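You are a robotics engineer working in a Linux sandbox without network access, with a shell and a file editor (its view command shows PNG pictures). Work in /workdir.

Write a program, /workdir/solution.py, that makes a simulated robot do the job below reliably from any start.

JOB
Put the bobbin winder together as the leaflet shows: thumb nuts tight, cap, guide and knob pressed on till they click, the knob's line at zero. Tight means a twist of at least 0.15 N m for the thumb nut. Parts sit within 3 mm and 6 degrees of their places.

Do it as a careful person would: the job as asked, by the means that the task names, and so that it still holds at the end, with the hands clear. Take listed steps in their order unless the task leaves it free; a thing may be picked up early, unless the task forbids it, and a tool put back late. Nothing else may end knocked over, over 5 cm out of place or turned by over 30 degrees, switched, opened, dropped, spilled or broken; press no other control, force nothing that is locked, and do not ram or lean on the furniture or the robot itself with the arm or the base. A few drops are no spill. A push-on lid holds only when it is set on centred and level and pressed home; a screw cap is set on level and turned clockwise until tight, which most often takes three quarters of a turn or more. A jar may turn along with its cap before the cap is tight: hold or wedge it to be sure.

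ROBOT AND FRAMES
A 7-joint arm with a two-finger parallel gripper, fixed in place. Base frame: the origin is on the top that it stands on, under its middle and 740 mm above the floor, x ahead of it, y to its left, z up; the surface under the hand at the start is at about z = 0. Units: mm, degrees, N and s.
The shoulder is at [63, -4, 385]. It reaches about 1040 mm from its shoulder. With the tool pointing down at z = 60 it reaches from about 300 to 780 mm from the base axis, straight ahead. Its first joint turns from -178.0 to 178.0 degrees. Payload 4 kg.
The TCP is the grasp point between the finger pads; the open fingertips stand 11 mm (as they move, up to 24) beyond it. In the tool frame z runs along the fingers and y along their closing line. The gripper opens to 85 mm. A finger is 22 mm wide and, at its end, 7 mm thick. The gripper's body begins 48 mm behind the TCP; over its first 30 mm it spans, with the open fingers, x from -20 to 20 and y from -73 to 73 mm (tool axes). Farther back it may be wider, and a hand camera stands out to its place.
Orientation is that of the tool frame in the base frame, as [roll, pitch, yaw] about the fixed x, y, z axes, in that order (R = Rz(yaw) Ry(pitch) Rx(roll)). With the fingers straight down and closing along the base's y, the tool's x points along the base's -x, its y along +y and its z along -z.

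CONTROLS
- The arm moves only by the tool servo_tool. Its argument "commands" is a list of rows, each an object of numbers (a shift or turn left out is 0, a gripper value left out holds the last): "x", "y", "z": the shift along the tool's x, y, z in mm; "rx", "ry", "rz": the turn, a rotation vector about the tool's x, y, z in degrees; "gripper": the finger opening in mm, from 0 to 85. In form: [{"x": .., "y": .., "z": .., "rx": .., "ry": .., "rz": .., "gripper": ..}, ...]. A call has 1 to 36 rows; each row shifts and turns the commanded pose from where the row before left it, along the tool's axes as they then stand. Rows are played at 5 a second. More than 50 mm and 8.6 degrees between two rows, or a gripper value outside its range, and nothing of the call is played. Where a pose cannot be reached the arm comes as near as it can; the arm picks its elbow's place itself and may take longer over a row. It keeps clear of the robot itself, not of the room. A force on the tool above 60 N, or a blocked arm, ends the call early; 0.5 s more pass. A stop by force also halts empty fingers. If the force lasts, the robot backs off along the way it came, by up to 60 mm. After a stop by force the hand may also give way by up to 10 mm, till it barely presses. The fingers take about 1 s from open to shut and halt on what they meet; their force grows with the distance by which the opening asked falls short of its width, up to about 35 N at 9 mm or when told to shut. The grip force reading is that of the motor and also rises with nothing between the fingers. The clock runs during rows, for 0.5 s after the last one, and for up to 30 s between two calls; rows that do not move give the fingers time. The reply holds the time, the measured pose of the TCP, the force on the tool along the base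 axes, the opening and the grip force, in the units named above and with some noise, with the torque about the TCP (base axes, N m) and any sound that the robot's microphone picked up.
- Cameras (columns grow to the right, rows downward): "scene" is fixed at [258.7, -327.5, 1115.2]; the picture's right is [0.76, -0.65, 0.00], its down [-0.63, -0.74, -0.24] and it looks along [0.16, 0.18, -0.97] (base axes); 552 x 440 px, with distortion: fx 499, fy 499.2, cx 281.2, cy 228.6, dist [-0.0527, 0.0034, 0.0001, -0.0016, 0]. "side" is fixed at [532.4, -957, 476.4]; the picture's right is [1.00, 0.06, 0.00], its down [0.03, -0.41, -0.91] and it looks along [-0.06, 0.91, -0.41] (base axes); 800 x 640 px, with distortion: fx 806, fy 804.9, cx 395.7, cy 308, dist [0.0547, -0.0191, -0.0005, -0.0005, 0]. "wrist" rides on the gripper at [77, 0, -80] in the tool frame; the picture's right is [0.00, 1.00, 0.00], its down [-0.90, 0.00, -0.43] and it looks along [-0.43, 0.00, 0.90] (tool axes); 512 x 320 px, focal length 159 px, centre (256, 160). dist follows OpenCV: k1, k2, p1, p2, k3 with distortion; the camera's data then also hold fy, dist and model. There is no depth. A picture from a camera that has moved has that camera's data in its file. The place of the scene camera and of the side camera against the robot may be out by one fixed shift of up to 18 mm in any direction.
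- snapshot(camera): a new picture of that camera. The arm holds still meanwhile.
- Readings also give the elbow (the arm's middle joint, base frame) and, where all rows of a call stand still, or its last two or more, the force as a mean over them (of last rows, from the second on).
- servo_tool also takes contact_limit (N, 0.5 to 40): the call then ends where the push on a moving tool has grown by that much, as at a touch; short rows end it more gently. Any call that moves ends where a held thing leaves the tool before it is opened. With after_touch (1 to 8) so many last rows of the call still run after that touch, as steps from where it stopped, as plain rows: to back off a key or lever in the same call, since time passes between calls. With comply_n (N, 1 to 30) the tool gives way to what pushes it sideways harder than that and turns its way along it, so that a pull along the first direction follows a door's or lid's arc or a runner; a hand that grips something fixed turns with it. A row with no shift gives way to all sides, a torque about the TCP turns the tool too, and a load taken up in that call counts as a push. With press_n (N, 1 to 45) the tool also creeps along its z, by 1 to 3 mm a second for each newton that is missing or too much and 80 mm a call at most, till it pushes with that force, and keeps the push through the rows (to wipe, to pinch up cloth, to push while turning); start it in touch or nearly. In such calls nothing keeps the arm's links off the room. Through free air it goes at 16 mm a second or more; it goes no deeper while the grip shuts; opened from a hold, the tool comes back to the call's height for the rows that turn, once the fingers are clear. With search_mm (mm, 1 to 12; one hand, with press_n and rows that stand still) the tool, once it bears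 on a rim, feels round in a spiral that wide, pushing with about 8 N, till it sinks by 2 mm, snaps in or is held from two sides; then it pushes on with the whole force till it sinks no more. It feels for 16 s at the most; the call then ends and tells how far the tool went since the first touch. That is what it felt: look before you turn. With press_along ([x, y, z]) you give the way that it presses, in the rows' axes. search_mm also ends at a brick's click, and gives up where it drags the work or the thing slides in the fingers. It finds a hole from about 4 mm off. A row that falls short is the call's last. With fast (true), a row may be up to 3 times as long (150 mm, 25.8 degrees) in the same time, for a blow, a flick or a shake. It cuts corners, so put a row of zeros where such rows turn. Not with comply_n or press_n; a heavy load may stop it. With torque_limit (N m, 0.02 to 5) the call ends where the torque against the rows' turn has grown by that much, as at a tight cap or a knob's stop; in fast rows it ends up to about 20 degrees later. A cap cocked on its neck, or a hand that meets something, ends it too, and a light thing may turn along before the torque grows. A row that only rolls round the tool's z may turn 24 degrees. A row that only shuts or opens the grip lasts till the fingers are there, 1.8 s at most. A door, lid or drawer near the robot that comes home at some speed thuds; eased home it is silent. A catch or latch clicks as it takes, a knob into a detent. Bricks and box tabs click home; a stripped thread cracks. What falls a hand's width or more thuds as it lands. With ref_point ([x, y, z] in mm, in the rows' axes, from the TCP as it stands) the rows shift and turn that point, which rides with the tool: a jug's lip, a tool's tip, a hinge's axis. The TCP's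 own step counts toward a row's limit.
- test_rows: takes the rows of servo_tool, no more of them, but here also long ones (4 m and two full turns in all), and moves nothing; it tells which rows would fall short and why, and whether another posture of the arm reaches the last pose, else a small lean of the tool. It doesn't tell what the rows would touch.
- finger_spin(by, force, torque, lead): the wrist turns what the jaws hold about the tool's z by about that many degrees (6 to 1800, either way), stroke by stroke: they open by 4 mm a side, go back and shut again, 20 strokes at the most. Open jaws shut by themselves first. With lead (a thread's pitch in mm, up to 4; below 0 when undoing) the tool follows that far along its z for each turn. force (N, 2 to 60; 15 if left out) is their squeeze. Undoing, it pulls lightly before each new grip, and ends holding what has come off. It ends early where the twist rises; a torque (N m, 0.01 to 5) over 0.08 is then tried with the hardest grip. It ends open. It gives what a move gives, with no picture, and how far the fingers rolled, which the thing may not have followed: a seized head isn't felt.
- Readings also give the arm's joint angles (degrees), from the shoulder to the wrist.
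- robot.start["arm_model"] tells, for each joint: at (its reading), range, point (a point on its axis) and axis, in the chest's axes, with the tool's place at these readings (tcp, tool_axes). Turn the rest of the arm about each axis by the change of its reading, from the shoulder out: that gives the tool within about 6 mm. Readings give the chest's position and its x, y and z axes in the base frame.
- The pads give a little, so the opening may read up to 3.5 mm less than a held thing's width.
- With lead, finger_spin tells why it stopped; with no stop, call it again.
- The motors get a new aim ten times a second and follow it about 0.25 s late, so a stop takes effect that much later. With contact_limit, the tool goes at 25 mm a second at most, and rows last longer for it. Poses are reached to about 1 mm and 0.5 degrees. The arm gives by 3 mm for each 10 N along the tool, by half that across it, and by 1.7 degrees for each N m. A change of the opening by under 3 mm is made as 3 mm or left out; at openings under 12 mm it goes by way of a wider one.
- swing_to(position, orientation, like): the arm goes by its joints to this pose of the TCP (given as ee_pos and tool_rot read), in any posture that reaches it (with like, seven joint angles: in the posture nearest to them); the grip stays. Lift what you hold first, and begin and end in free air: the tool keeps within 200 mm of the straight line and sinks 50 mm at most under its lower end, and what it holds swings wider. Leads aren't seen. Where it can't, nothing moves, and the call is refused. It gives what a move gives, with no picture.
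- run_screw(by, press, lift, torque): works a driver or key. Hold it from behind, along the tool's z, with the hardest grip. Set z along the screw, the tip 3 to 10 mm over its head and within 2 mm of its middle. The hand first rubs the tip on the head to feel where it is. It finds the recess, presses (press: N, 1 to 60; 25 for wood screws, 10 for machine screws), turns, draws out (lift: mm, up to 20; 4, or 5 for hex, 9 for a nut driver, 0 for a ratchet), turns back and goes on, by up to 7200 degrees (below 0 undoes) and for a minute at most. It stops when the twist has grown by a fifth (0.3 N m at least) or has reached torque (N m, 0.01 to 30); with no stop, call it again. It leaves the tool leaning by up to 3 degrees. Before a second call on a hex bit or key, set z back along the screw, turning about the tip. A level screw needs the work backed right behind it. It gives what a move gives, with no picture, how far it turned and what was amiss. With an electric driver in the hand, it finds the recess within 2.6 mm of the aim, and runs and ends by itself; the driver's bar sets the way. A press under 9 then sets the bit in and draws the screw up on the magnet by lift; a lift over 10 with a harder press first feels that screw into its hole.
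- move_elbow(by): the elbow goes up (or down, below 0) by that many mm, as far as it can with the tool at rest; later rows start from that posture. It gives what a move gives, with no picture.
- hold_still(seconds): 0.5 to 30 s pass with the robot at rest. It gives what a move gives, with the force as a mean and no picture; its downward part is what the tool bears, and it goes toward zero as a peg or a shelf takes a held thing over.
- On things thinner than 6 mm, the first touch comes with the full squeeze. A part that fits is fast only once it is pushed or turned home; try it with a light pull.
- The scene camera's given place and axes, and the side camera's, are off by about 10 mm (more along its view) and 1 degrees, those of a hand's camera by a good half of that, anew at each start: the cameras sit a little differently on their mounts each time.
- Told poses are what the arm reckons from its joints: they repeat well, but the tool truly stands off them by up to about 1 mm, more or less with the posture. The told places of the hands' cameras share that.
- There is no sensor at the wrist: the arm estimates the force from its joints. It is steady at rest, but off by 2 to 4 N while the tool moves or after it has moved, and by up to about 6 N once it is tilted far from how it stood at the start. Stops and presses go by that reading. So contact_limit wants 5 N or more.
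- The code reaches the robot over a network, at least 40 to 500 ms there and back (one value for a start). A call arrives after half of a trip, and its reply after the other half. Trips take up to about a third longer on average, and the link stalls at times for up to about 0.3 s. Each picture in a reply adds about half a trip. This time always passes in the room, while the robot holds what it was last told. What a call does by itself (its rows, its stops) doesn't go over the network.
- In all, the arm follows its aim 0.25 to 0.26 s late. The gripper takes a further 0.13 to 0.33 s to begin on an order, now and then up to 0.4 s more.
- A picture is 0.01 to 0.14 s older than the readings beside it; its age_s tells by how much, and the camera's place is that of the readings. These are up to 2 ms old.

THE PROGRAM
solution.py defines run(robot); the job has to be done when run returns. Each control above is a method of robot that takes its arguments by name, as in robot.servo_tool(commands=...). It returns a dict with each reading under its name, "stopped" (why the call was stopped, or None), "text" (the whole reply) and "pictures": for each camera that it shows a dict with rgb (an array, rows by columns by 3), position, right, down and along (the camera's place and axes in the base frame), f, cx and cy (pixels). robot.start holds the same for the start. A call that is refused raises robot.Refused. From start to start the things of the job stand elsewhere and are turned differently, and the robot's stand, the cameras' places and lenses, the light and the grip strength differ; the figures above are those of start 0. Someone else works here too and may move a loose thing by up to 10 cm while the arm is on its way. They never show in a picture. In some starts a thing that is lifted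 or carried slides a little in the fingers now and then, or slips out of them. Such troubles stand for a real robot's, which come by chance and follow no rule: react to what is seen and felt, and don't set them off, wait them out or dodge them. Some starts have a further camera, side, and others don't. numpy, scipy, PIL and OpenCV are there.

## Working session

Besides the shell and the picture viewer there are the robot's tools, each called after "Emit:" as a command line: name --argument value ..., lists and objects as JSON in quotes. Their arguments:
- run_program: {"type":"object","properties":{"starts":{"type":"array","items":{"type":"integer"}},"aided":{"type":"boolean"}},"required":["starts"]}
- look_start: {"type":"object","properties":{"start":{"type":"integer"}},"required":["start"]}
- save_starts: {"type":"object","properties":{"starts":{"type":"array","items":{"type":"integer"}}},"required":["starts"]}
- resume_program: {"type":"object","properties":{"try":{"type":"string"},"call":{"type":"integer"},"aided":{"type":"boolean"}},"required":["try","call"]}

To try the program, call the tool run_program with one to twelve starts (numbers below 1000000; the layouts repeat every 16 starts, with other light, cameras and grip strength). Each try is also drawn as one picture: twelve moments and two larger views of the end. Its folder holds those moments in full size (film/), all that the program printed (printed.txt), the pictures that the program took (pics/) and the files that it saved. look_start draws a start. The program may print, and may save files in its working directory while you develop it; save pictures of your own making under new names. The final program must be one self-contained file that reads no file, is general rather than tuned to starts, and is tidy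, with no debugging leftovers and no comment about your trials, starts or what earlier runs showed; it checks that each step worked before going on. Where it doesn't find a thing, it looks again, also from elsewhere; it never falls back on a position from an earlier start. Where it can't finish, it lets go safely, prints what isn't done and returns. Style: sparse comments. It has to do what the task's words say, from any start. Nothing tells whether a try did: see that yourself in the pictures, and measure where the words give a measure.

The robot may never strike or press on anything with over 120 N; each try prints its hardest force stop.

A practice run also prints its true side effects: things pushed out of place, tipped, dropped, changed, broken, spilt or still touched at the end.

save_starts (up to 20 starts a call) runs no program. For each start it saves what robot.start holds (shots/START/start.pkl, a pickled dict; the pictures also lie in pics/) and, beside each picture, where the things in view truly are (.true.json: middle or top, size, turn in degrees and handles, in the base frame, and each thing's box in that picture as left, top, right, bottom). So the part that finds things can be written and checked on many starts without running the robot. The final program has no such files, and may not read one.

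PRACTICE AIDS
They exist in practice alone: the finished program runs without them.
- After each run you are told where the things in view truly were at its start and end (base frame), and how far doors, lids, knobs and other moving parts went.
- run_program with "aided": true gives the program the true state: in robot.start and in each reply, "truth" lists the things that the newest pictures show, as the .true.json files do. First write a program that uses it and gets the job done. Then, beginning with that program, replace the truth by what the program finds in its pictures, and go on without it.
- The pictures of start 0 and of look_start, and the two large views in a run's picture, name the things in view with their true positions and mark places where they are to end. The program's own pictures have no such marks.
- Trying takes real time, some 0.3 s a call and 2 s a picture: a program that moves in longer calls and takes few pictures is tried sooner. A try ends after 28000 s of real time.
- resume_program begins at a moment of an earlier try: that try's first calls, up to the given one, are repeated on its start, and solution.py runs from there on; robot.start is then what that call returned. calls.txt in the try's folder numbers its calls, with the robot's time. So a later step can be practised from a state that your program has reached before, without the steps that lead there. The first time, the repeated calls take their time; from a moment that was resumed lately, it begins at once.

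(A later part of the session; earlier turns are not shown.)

```bash
cd /workdir && sed -n 1,600p solution.py
```

```text
"""Assembles the bobbin winder in the order of its leaflet.

Parts are found by fitting their outlines to the hand camera's pictures. Lengths are in mm, angles
in degrees, and poses are 4 x 4 matrices in the base frame unless their name says otherwise.
"""
import collections
import copy
import itertools
import re

import cv2
import numpy as np
from scipy.optimize import least_squares, linear_sum_assignment
from scipy.spatial import cKDTree
from scipy.spatial.transform import Rotation
from scipy.stats import siegelslopes

UP = np.array([0.0, 0.0, 1.0])
inv = np.linalg.inv
norm = np.linalg.norm
CHANCE = np.random.default_rng(0)


class Trouble(Exception):
    """A step did not work out."""


class NoWay(Trouble):
    """The arm has no free way to a pose."""


class Lost(Trouble):
    """The part has left the fingers."""


class Astray(Trouble):
    """The housing is not seen where it should be."""


def turn(vector):
    return Rotation.from_rotvec(np.radians(vector)).as_matrix()


def turn_of(matrix):
    return Rotation.from_matrix(matrix[:3, :3]).as_rotvec(degrees=True)


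def frame(position=(0, 0, 0), rotation=None, yaw=0.0):
    pose = np.eye(4)
    pose[:3, :3] = turn([0, 0, yaw]) if rotation is None else rotation
    pose[:3, 3] = position
    return pose


def shifted(pose, by):
    return frame(pose[:3, 3] + by, pose[:3, :3])


def nudged(pose, step):
    return frame(pose[:3, 3] + step[:3], turn(step[3:]) @ pose[:3, :3])


def apply(pose, points):
    return np.asarray(points, float) @ pose[:3, :3].T + pose[:3, 3]


def heading(vector):
    return np.degrees(np.arctan2(vector[1], vector[0]))


def wrap(angle):
    return (angle + 180) % 360 - 180


def lean_of(pose):
    return np.degrees(np.arccos(np.clip(pose[2, 2], -1, 1)))


def apart(a, b, point=(0, 0, 0)):
    """How far one of their points lies apart in two poses, and how far they are turned apart."""
    return norm(apply(a, point) - apply(b, point)), norm(turn_of(inv(a) @ b))


def pointing_down(yaw, tilt=0.0):
    """Tool axes with the camera toward yaw, leaning about the closing line; tilt > 0 lifts it."""
    return turn([0, 0, yaw]) @ np.diag([1.0, -1.0, -1.0]) @ turn([0, tilt, 0])


# ---------------------------------------------------------------- shapes

class Piece:
    """A convex solid between two level rings. edges: 'all', 'outline', 'top outline' or 'none'."""

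    def __init__(self, low, high, smooth, edges):
        self.low, self.high, self.smooth, self.edges = low, high, smooth, edges
        sides = np.cross(np.roll(low + high, -1, 0) - low - high, high - low)
        self.normals = np.vstack([sides / norm(sides, axis=1)[:, None], -UP, UP])
        self.offsets = (self.normals * np.vstack([low, low[0], high[0]])).sum(1)
        self.middle = (low + high).mean(0) / 2
        self.radius = norm(np.vstack([low, high]) - self.middle, axis=1).max()
        self.above = self.below = None

    def segments(self, eye):
        """The edges that show from eye, as starts, ends and whether they lie on the outline."""
        front = self.normals @ eye > self.offsets
        side, before = front[:-2], np.roll(front[:-2], 1)
        top = (self.above.normals @ eye > self.above.offsets)[:-2] if self.above else front[-1]
        sharp = self.edges == 'all'
        groups = [(self.high, np.roll(self.high, -1, 0), side, top, sharp and not self.above),
                  (self.low, self.high, side, before, sharp and not self.smooth),
                  (self.low, np.roll(self.low, -1, 0), side, front[-2], sharp)]
        count = {'none': 0, 'top outline': 1}.get(self.edges, 2 if self.below else 3)
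        for start, end, a, b, creases in groups[:count]:
            keep = (a | b) if creases else (a ^ b)
            yield start[keep], end[keep], (a ^ b)[keep]


def circle(radius, z, at=(0, 0), sides=32):
    angles = np.arange(sides) * 2 * np.pi / sides
    return np.c_[at[0] + radius * np.cos(angles), at[1] + radius * np.sin(angles), np.full(sides, z)]


def rectangle(x0, x1, y0, y1, z):
    return np.array([[x0, y0, z], [x1, y0, z], [x1, y1, z], [x0, y1, z]], float)


def lathe(*profile, at=(0, 0), edges='outline'):
    """A turned solid from (radius, height) pairs, bottom first."""
    pieces = [Piece(circle(r0, z0, at), circle(r1, z1, at), True, edges)
              for (r0, z0), (r1, z1) in zip(profile, profile[1:]) if z1 > z0]
    for lower, upper in zip(pieces, pieces[1:]):
        if np.allclose(lower.high, upper.low):
            lower.above, upper.below = upper, lower
    return pieces


def box(x0, x1, y0, y1, z0, z1, edges='all'):
    return [Piece(rectangle(x0, x1, y0, y1, z0), rectangle(x0, x1, y0, y1, z1), False, edges)]


def along(starts, ends, spacing):
    """Evenly spread points on segments, with the segment that each lies on."""
    lengths = norm(ends - starts, axis=1)
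    total = np.cumsum(lengths)
    marks = np.arange(spacing / 2, total[-1], spacing) if len(total) else np.zeros(0)
    index = np.searchsorted(total, marks)
    share = 1 - (total[index] - marks) / lengths[index]
    return starts[index] + share[:, None] * (ends - starts)[index], index


class Shape:
    """Convex pieces, and closed lines such as the rims of holes on their faces."""

    def __init__(self, pieces, marks=(), spacing=4.0):
        self.pieces, self.marks, self.spacing = pieces, list(marks), spacing
        self.corners = np.vstack([ring for p in pieces for ring in (p.low, p.high)])
        self.middle = (self.corners.min(0) + self.corners.max(0)) / 2
        self.radius = norm(self.corners - self.middle, axis=1).max()
        self.bounds = np.array([[*piece.middle, piece.radius] for piece in pieces])
        self._skin = None

    def contour(self, eye, spacing):
        groups = [g for piece in self.pieces for g in piece.segments(eye)]
        groups += [(m, np.roll(m, -1, 0), np.zeros(len(m), bool)) for m in self.marks]
        starts, ends, outline = (np.concatenate(column) for column in zip(*groups))
        points, index = along(starts, ends, spacing)
        tangents = (ends - starts)[index]
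        return points, tangents / norm(tangents, axis=1)[:, None], outline[index]

    def hides(self, eye, points, shrink):
        """Which points the shape hides from eye."""
        hidden = np.zeros(len(points), bool)
        rays = points - eye
        lengths = norm(rays, axis=1)[:, None]
        middles, radii = self.bounds[:, :3] - eye, self.bounds[:, 3] - min(shrink, 0)
        ahead = np.clip(rays @ middles.T / lengths, 0, lengths)
        close = (middles ** 2).sum(1) - 2 * ahead * (rays @ middles.T) / lengths + ahead ** 2 < radii ** 2
        for number in np.nonzero(close.any(0))[0]:
            piece, near = self.pieces[number], np.nonzero(close[:, number] & ~hidden)[0]
            rate = rays[near] @ piece.normals.T
            cut = (piece.offsets - shrink - piece.normals @ eye) / np.where(rate == 0, 1e-9, rate)
            enter = np.where(rate < 0, cut, 0).max(1)
            hidden[near] = enter < np.minimum(np.where(rate >= 0, cut, 1).min(1), 1)
        return hidden

    def skin(self):
        """Points spread over the surface, for checks of clearance."""
        if self._skin is None:
            points = []
            for p in self.pieces:
                centre = p.high.mean(0)
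                rings = [p.low + (p.high - p.low) * s for s in self._steps(norm(p.high[0] - p.low[0]))]
                rings += [p.high + (centre - p.high) * s for s in self._steps(norm(p.high[0] - centre))[1:-1]]
                points += [along(r, np.roll(r, -1, 0), self.spacing)[0] for r in rings]
                points += [] if p.smooth else [p.low, p.high]
            self._skin = np.vstack(points)
        return self._skin

    def _steps(self, length):
        return np.linspace(0, 1, int(length / self.spacing) + 2)


def fingertip(gap):
    """How far the fingertips stand beyond the TCP at this opening."""
    return np.sqrt(57.1 ** 2 - (gap / 2 - 4.9) ** 2) - 32.2


def hand_boxes(gap):
    """Fingers first, then linkage, body and cameras, as x0, x1, y0, y1, z0, z1 in the tool frame."""
    tip, y, wide = fingertip(gap), gap / 2, 58 + 0.18 * gap
    side = [(-11, 11, y, y + 7, tip - 38, tip), (-9, 9, y + 6, y + 14, tip - 44, tip - 6),
            (-14, 14, y + 1, y + 27, tip - 58, tip - 39),
            (-19, 19, min(y - 2, 10), max(y + 29, wide - 9), -66, tip - 52)]
    boxes = [b for x0, x1, y0, y1, z0, z1 in side
             for b in ((x0, x1, y0, y1, z0, z1), (x0, x1, -y1, -y0, z0, z1))]
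    return np.array(boxes + [(-20, 20, -22, 22, -70, -48), (-21, 21, -wide, wide, -98, -62),
                             (-38, 38, -40, 40, -200, -88), (-57, -36, -22, 22, -124, -77),
                             (36, 99, -14, 14, -122, -79), (30, 85, -48, 48, -168, -130)], float)


# ---------------------------------------------------------------- the winder and its surroundings

DECK, BLOCK, RACK_TOP, NECK = 54.0, 63.2, 12.5, 18.4
STUD, SPINDLE, PIVOT = (7.9, -36.0), (93.9, -38.0), (100.0, 36.0)
GUIDE_PIN, KNOB_PIN, CONE_PIN, SOCKET = (37.9, 32.0), (-72.1, -38.0), (-92.1, 32.0), (-27.1, 32.0)


def pin(at, radius, foot, top):
    return lathe((radius, foot), (radius, top - 0.6 * radius), (0.55 * radius, top), at=at)


def square(half, z, at=(0, 0)):
    return rectangle(at[0] - half, at[0] + half, at[1] - half, at[1] + half, z)


def post(half, z0, z1, at=(0, 0), edges='all'):
    return [Piece(square(half, z0, at), square(half, z1, at), False, edges)]


def ring(radius, height, bore, edges='all'):
    return Shape(lathe((radius, 0), (radius, height), edges=edges), [circle(bore, height)])


def turned(*profile, bore, under=()):
    return Shape(lathe(*profile), [circle(bore, profile[-1][1])] + [circle(radius, 0) for radius in under])


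HOUSING = Shape(
    box(-129.5, 129.5, -69.5, 69.5, 0, 51.8, 'top outline') + box(-127, 127, -67, 67, 50, 53.8, 'none')
    + post(11.85, DECK, 77.1, SOCKET) + box(90.4, 109.6, 4.5, 47.5, DECK, BLOCK)
    + pin(CONE_PIN, 3.85, DECK, 116.1) + pin(STUD, 2.7, DECK, 104) + pin(SPINDLE, 2.7, DECK, 84.3)
    + pin(PIVOT, 2.7, BLOCK, 86.1) + pin((100, 12), 1.4, BLOCK, 69.6)
    + [piece for at in (GUIDE_PIN, KNOB_PIN)
       for piece in pin(at, 2.7, DECK, 65.6) + lathe((6.3, DECK), (6.3, 55.1), at=at)],
    [square(6.2, 77.1, SOCKET)], spacing=5)

PEGS = {'disc': (170, 50), 'washer': (230, 110)}
RACK = Shape(box(-24.5, 254.5, -32, 32, 0, RACK_TOP) + post(13, RACK_TOP, 35.5)
             + [p for x in (50, 110, 170, 230) for p in lathe((5, RACK_TOP), (5, 23.5), at=(x, 0), edges='none')],
             [square(8.4, 35.5)], spacing=6)
FULL_RACK = Shape(RACK.pieces + [piece for name, radius in (('disc', 14.45), ('washer', 12.25)) for x in PEGS[name]
                                 for piece in lathe((radius, 24), (radius, 27), at=(x, 0))])

LEAFLET_SLOPE = 150 / 265
LEAFLET = Shape([Piece(rectangle(-210.5, 210.5, 3, 5, 4), rectangle(-210.5, 210.5, 150, 152, 265), False, 'outline'),
                 Piece(rectangle(-211, 211, 4, 192, 0), rectangle(-211, 211, 151, 154, 264), False, 'none')],
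                spacing=12)
STAND = Shape(box(-90, 122, -130, 216, 67, 101) + lathe((111, 0), (111, 67))
              + lathe((55, 102), (55, 440), at=(60, 0)) + lathe((45, 102), (45, 800), at=(-50, 175)), spacing=8)


class Kind:
    """A sort of part, standing on z = 0 of its frame.

    period: the turn about z that leaves it the same, 0 if any does. square: it has flat sides to be
    taken by. tips: how far above its foot the fingertips go. flips: it is the same upside down.
    blind: its hole is open at the foot only. lined: a line on its top shows its turn.
    """

    def __init__(self, name, colour, shape, width, period=0, square=False, tips=1.5, flips=False, soft=False):
        self.name, self.colour, self.shape, self.width = name, colour, shape, width
        self.period, self.square, self.tips, self.flips, self.soft = period, square, tips, flips, soft
        self.height = shape.corners[:, 2].max()
        self.blind, self.lined = name in ('cap', 'guide', 'knob'), name == 'knob'
        core = max(shape.pieces, key=lambda piece: np.ptp(np.vstack([piece.low, piece.high]), axis=0).prod())
        self.centre = core.middle
        self.core = np.vstack([core.middle + (np.vstack([core.low, core.high]) - core.middle) * s for s in (0.5, 0.75)])
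        self.core_range = self.core.min(0), self.core.max(0)
        self.body = np.vstack([core.low, core.high]) if name == 'bar' else shape.corners
        self.usual = 'lying' if name in ('guide', 'mast') else 'upright'
        self.stances = {'upright': np.eye(3)}
        if not flips:
            self.stances['inverted'] = turn([180, 0, 0])
        if self.height > 0.15 * width:
            self.stances['lying'] = min((turn([angle, 0, 0]) for angle in np.arange(80, 100.1, 0.5)),
                                        key=lambda rotation: self.resting(rotation)[2, 3] + (rotation @ self.centre)[2])

    def resting(self, rotation, at=(0, 0, 0)):
        """The pose, so turned, with its centre over a point and its lowest corner level with it."""
        offset = np.r_[(rotation @ self.centre)[:2], (self.shape.corners @ rotation[2]).min()]
        return frame(np.asarray(at) - offset, rotation)

    def flipped(self, pose):
        return pose @ frame(self.height * UP, turn([180, 0, 0]))


SQUEEZED_PAD = Shape([Piece(circle(26, 0) * [1, 0.88, 1], circle(26, 9) * [1, 0.88, 1], True, 'all')],
                     [circle(4.7, 9) * [1, 0.88, 1]])
PLAIN = ('black', 'grey', 'white')
NOSE = np.array([[37.2, -7.3, 0], [51.5, -2.8, 0], [51.5, 2.8, 0], [37.2, 7.3, 0]])
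WIRE = [piece for s in (1, -1) for piece in box(*sorted((11 * s, 59 * s)), -1.5, 1.5, 21.5, 24.5, 'outline')
        + lathe((7.5, 21.5), (7.5, 24.5), at=(66 * s, 0))]
KINDS = {kind.name: kind for kind in (
    Kind('base', 'green', ring(16.3, 9.9, 3.6), 33, flips=True),
    Kind('washer', 'red', ring(12.25, 2.7, 3.8, 'outline'), 24.5, tips=-4.5, flips=True),
    Kind('disc', 'grey', ring(14.45, 2.9, 3.9, 'outline'), 30, tips=-4.5, flips=True),
    Kind('spring', 'black', turned((10, 0), (10, 2), (9, 2), (9, 13.8), (10, 13.8), (10, 15.8), bore=3.7), 20,
         flips=True),
    Kind('nut', 'yellow', turned((7.1, 0), (7.1, 4.5), (11, 4.5), (12.2, 5.6), (12.2, 12.7), (11, 13.8),
                                 bore=3, under=(3.9, 6.8)), 24.5, tips=3),
    Kind('collar', 'black', ring(14.2, 9.4, 3.5), 29, flips=True),
    Kind('bobbin', 'grey', turned((12.7, 0), (12.7, 0.8), (5, 0.8), (5, 10.1), (12.7, 10.1), (12.7, 10.9), bore=3.1),
         25, tips=0.5, flips=True),
    Kind('cap', 'blue', turned((7.85, 0), (7.85, 12.4), (5.55, 16.1), bore=5.5, under=(3.9, 7.5)), 16),
    Kind('lever', 'red', Shape(box(-10.8, 37.2, -7.85, 7.85, 0, 9.8)
                               + [Piece(NOSE + 2.3 * UP, NOSE + 7.7 * UP, False, 'all')],
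                               [circle(3.3, 9.8), circle(2.3, 9.8, (24, 0))]), 16, 360, True, flips=True),
    Kind('guide', 'white', Shape(lathe((7.3, 0), (7.3, 14.6), (5.1, NECK), (7.3, 22.1), (7.3, 25.4), (5, 27.2)),
                                 [circle(2.7, 0)]), 15, tips=2),
    Kind('knob', 'black', Shape(lathe((14.25, 0), (14.25, 16), (13.3, 17.6)),
                                [rectangle(0.5, 13, -1.3, 1.3, 17.9), circle(3.9, 0), circle(13.9, 0)]), 28.5, 360),
    Kind('pad', 'grey', ring(26.7, 8.5, 4.6), 53.5, tips=2.5, flips=True, soft=True),
    Kind('holder', 'yellow', turned((13.25, 0), (10.8, 41.5), bore=4.2, under=(4.8,)), 24, tips=18),
    Kind('cone', 'purple', turned((26.3, 0), (26.3, 7.5), (23.9, 7.5), (19.7, 81.7), (14.3, 88.6), (11.2, 88.6),
                                  (10.75, 100), bore=8), 43, tips=50),
    Kind('mast', 'grey', Shape(post(5.9, 0, 150)), 12, 90, True, tips=105, flips=True),
    Kind('bar', 'green', Shape(post(10.85, 0, 26.6) + WIRE, [square(7, 0)]), 22, 180, True, tips=7))}


class Step:
    """Where a part goes in the housing's frame.

    entry: the top of the pin or socket that takes it. key: the top of a second pin that sets its turn.
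    """

    def __init__(self, name, at, seat, entry, fit='loose', yaw=0.0, key=None):
        self.kind, self.entry, self.fit = KINDS[name], entry, fit
        self.seat, self.height = frame([*at, seat], yaw=yaw), seat
        self.threaded = entry - 4.5 if key is None else key - 3


STEPS = [Step('base', STUD, 54, 104), Step('washer', STUD, 64, 104), Step('disc', STUD, 67, 104),
         Step('disc', STUD, 70, 104), Step('washer', STUD, 73, 104), Step('spring', STUD, 76, 104),
         Step('nut', STUD, 92, 104, 'screw'),
         Step('collar', SPINDLE, 54, 84.3), Step('bobbin', SPINDLE, 64, 84.3), Step('cap', SPINDLE, 75, 84.3, 'click'),
         Step('lever', PIVOT, 63.8, 86.1, yaw=-90, key=69.6), Step('nut', PIVOT, 73.8, 86.1, 'screw'),
         Step('guide', GUIDE_PIN, 55, 65.6, 'click'), Step('knob', KNOB_PIN, 55, 65.6, 'click', yaw=180),
         Step('pad', CONE_PIN, 54, 116.1), Step('holder', CONE_PIN, 63, 116.1), Step('cone', CONE_PIN, 63, 116.1),
         Step('mast', SOCKET, 54, 77.1), Step('bar', SOCKET, 186, 204)]


# ---------------------------------------------------------------- pictures

def camera_pose(picture):
    axes = np.stack([picture['right'], picture['down'], picture['along']], 1)
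    return frame(picture['position'], Rotation.from_matrix(axes).as_matrix())


def sample(image, pixels, border=cv2.BORDER_REPLICATE):
    flat = pixels.reshape(-1, 2).astype(np.float32)
    width = 1024
    grid = np.resize(flat, (len(flat) // width + 1, width, 2))
    values = cv2.remap(image, grid, None, cv2.INTER_LINEAR, borderMode=border)
    return values.reshape(-1, *image.shape[2:])[:len(flat)].reshape(pixels.shape[:-1] + image.shape[2:])


def tint_of(rgb):
    """Red and blue against green, which light and shade leave nearly alone."""
    logs = np.log(cv2.GaussianBlur(np.asarray(rgb)[..., :3].astype(np.float32), (0, 0), 0.8) + 8)
    return np.stack([logs[..., 0] - logs[..., 1], logs[..., 2] - logs[..., 1]], -1)


class View:
    """A picture from the hand's camera; tints are taken against that of the bench."""

    def __init__(self, picture, camera, mount, tool, gap, wood):
        self.told = tool @ camera
        self.pose = self.told @ mount
        self.tool, self.gap = tool, gap
        self.focal, self.centre = picture['f'], np.array([picture['cx'], picture['cy']]) - 0.5
        self.rgb = np.asarray(picture['rgb'])[..., :3].astype(np.float32)
        self.size = np.array(self.rgb.shape[1::-1])
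        self.smooth = cv2.GaussianBlur(self.rgb, (0, 0), 0.5)
        self.tint, self.light = tint_of(self.rgb) - np.float32(wood), self.smooth.mean(-1)
        deeper, across = self.tint @ np.float32([0.45, -0.89]), self.tint @ np.float32([0.89, 0.45])
        self.wood = np.hypot(np.where(deeper > 0, deeper / 0.19, deeper / 0.11), across / 0.095) < 1
        self.colours = {}
        self.hand = Shape([piece for bounds in hand_boxes(gap)[:10] for piece in box(*bounds)])
        self.covered = cv2.dilate(self.mask([(self.hand, tool)]), np.ones((5, 5))) > 0

    def mask(self, things):
        image = np.zeros(self.light.shape, np.uint8)
        for shape, pose in things:
            for piece in shape.pieces:
                corners = self.project(apply(pose, np.vstack([piece.low, piece.high])))
                cv2.fillConvexPoly(image, cv2.convexHull((corners * 8).round().astype(np.int32)), 1, shift=3)
        return image

    def coloured(self, name):
        if not self.colours:
            red, blue, wood = self.tint[..., 0], self.tint[..., 1], self.wood.astype(np.float32)
            usual = np.median(self.light[self.wood]) if self.wood.any() else self.light.mean()
            near, weight = (cv2.blur(image, (41, 41)) for image in (self.light * wood, wood))
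            light = self.light * (weight + 0.01) / (near + 0.01 * usual)
            plain = (blue > 0.13) & (blue < 0.45) & (red > -0.3) & (red < 0.1)
            green = self.smooth[..., 1]
            self.colours = {'red': (red > 0.27) & (blue > -0.12), 'green': (red < -0.27) & (blue < 0.33),
                            'blue': (blue > 0.45) & (red < -0.12), 'purple': (blue > 0.42) & (red > -0.08),
                            'yellow': (blue < -0.27) | ((light > 1.3) & (blue < 0.1) & ~self.wood),
                            'black': plain & (light < 0.62), 'grey': plain & (light > 0.45),
                            'white': plain & (light > 0.85), 'plain': plain,
                            'glare': green > max(0.91 * green.max(), 190)}
        return self.colours[name]

    def share(self, mask, points):
        return sample(mask.astype(np.float32), self.project(points)).mean()

    def moved(self, tool):
        """The same camera with the hand elsewhere, to tell what it would show."""
        view = copy.copy(self)
        view.pose, view.tool = tool @ inv(self.tool) @ self.pose, tool
        return view

    def cutout(self):
        """The same view with no edges but those of the bare bench."""
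        view = copy.copy(self)
        view.smooth = cv2.GaussianBlur(self.wood.astype(np.float32), (0, 0), 1)[..., None] * np.float32([60, 60])
        return view

    @property
    def eye(self):
        return self.pose[:3, 3]

    def project(self, points):
        local = (points - self.eye) @ self.pose[:3, :3]
        return local[..., :2] / np.maximum(local[..., 2:], 1.0) * self.focal + self.centre

    def on_level(self, pixels, z):
        """Where the rays through these pixels meet the level z."""
        flat = (np.asarray(pixels, float) - self.centre) / self.focal
        rays = np.concatenate([flat, np.ones_like(flat[..., :1])], -1) @ self.pose[:3, :3].T
        return self.eye + rays * (z - self.eye[2]) / np.minimum(rays[..., 2:], -1e-3)

    def grain(self, point):
        """The size of a pixel at this point."""
        return max((point - self.eye) @ self.pose[:3, 2], 1.0) / self.focal

    def shows(self, points, others=(), border=3, shrink=-1.5):
        pixels = self.project(points)
        seen = ((pixels > border) & (pixels < self.size - 1 - border)).all(-1)
        columns, rows = pixels[seen].round().astype(int).T
        hand = [(self.hand, self.tool)] if self.covered[rows, columns].any() else []
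        for shape, pose in [*hand, *others]:
            back, index = inv(pose), np.nonzero(seen)[0]
            if len(index):
                seen[index] = ~shape.hides(apply(back, self.eye), apply(back, points[index]), shrink)
        return seen


class Outline:
    """The visible edges of a shape in one view."""

    def __init__(self, view, shape, pose, others=(), step=1.5):
        self.view = view
        eye = apply(inv(pose), view.eye)
        points, tangents, outer = shape.contour(eye, step * view.grain(apply(pose, shape.middle)))
        clear = ~shape.hides(eye, points, 0.12)
        points, tangents, outer = points[clear], tangents[clear], outer[clear]
        seen = view.shows(apply(pose, points), others)
        self.share = seen.mean() if len(seen) else 0.0
        self.points, self.outer = points[seen], outer[seen]
        run = self.pixels(pose, tangents[seen] * 0.1) - self.pixels(pose)
        self.normals = run[:, ::-1] * [1, -1] / np.maximum(norm(run, axis=1), 1e-9)[:, None]

    def pixels(self, pose, offset=0.0):
        return self.view.project(apply(pose, self.points + offset))

    def gradient(self, pixels, normals, half):
        """The slope of the picture across these points, and its brightness there."""
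        a, b = (sample(self.view.smooth, pixels + s * normals) for s in (half, -half))
        return norm(a - b, axis=-1) / (2 * half), norm(a + b, axis=-1) / 2 + 40

    def strength(self, poses, half):
        """For each pose, how well edges in the picture back each point up, summed."""
        points = np.einsum('kij,nj->kni', poses[:, :3, :3], self.points) + poses[:, None, :3, 3]
        value = np.divide(*self.gradient(self.view.project(points), self.normals, half))
        return (value / (value + 0.054 / half)).sum(1)

    def find(self, pose, reach):
        """The nearest strong edge across each point: its pixel and a weight, 0 where there is none."""
        offsets = np.arange(-reach - 0.5, reach + 0.51, 0.25)
        base = self.pixels(pose)
        normals = self.normals[:, None]
        value, brightness = self.gradient(base[:, None] + offsets[:, None] * normals, normals, 0.6)
        middle, contrast = value[:, 2:-2], (value / brightness)[:, 2:-2]
        peaks = (middle >= value[:, 1:-3]) & (middle >= value[:, 3:-1]) & (contrast > 0.025)
        liked = peaks * contrast * np.exp(-(offsets[2:-2] / reach) ** 2)
        rows, best = np.arange(len(base)), liked.argmax(1) + 2
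        left, top, right = (value[rows, best + k] for k in (-2, 0, 2))
        fine = np.clip(0.25 * (right - left) / np.maximum(2 * top - left - right, 1e-6), -0.3, 0.3)
        found = (peaks * contrast)[rows, best - 2]
        return base + (offsets[best] + fine)[:, None] * self.normals, found / (found + 0.06)

    def misses(self, pose, targets):
        return ((self.pixels(pose) - targets) * self.normals).sum(1)


def agreement(weights, misses):
    """The share of the edges that were found where they should be."""
    return np.mean(np.minimum(weights / 0.5, 1) * np.exp(-(misses / 0.7) ** 2)) if len(weights) else 0.0


def outer_agreement(view, shape, pose):
    line = Outline(view, shape, pose)
    if not line.outer.any():
        return 0.0
    targets, weights = line.find(pose, 1)
    return agreement(weights[line.outer], line.misses(pose, targets)[line.outer])


def outlines(views, shape, pose, others=(), step=1.5):
    found = [Outline(view, shape, pose, others, step) for view in views]
    return [outline for outline in found if len(outline.points) >= 4]


def best_shift(views, shape, pose, shifts, others=(), step=2.5, half=0.9):
    """The shift that lays the shape's edges best on those of the pictures, and its score."""
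    lines = outlines(views, shape, pose, others, step)
    if not lines:
        return pose, 0.0
    poses = np.repeat(pose[None], len(shifts), 0)
    poses[:, :3, 3] += shifts
    score = sum(line.strength(poses, half) for line in lines) / sum(len(line.points) for line in lines)
    return poses[score.argmax()], score.max()


def level_grid(reach, step):
    ticks = np.arange(-(reach // step), reach // step + 1) * step
    return np.array([(x, y, 0) for x in ticks for y in ticks if np.hypot(x, y) <= reach + 1e-6])


def refine(views, shape, pose, slack, others=(), reaches=(2.5, 1.5, 1, 1), axes=np.eye(3), step=1.5,
           pivot=(0, 0, 0)):
    """Fits the pose to the pictures' edges; slack is the leeway of its six freedoms along axes.

    Returns the pose and its agreement with the edges.
    """
    basis = np.kron(np.eye(2), axes) * np.asarray(slack, float)
    start, back = pose @ frame(pivot), inv(frame(pivot))
    state, quality, lines = np.zeros(6), 0.0, []
    for number, reach in enumerate(reaches):
        if number < 2:
            lines = outlines(views, shape, pose, others, step)
        if not lines:
            break
        targets, weights = zip(*(line.find(pose, reach) for line in lines))
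        weight = np.concatenate(weights)

        def misses(values):
            moved = nudged(start, basis @ values) @ back
            return np.concatenate([line.misses(moved, t) for line, t in zip(lines, targets)])

        miss = misses(state)
        slope = np.stack([(misses(state + d) - miss) / 0.01 if s else 0 * miss
                          for d, s in zip(np.eye(6) * 0.01, slack)], 1)
        change = np.zeros(6)
        for _ in range(4):
            w = 2 * weight / (1 + ((miss + slope @ change) / (0.35 * reach)) ** 2)
            change = -np.linalg.solve(slope.T @ (w[:, None] * slope) + np.eye(6), slope.T @ (w * miss) + state)
        state = state + change
        pose = nudged(start, basis @ state) @ back
        quality = agreement(weight, miss + slope @ change)
    return pose, quality


def track(views, shape, pose, others, least):
    """Fits a big thing that stands on the bench, seeking ever wider if it has moved; None if that fails."""
    middle = frame(shape.middle)
    grain, best = views[0].grain(apply(pose, shape.middle)), None
    for reach, spacing, swing in ((0, 1, 0), (16, 2, 3), (120, 5, 30)):
        guesses = [best_shift(views, shape, pose @ middle @ frame(yaw=yaw) @ inv(middle), level_grid(reach, spacing),
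                              others, 2 + spacing, max(0.6 * spacing / grain, 0.9))
                   for yaw in range(-swing, swing + 1, 3)]
        found = max(guesses, key=lambda guess: guess[1])[0]
        if reach:
            found = refine(views, shape, found, (4, 4, 0, 0, 0, 2), others, (4, 3, 2), step=3, pivot=shape.middle)[0]
        found, quality = refine(views, shape, found, (1.5, 1.5, 0.6, 0, 0, 0.5), others, step=2, pivot=shape.middle)
        if quality > least:
            best, least = found, quality + 0.1
            if quality > 0.55:
```

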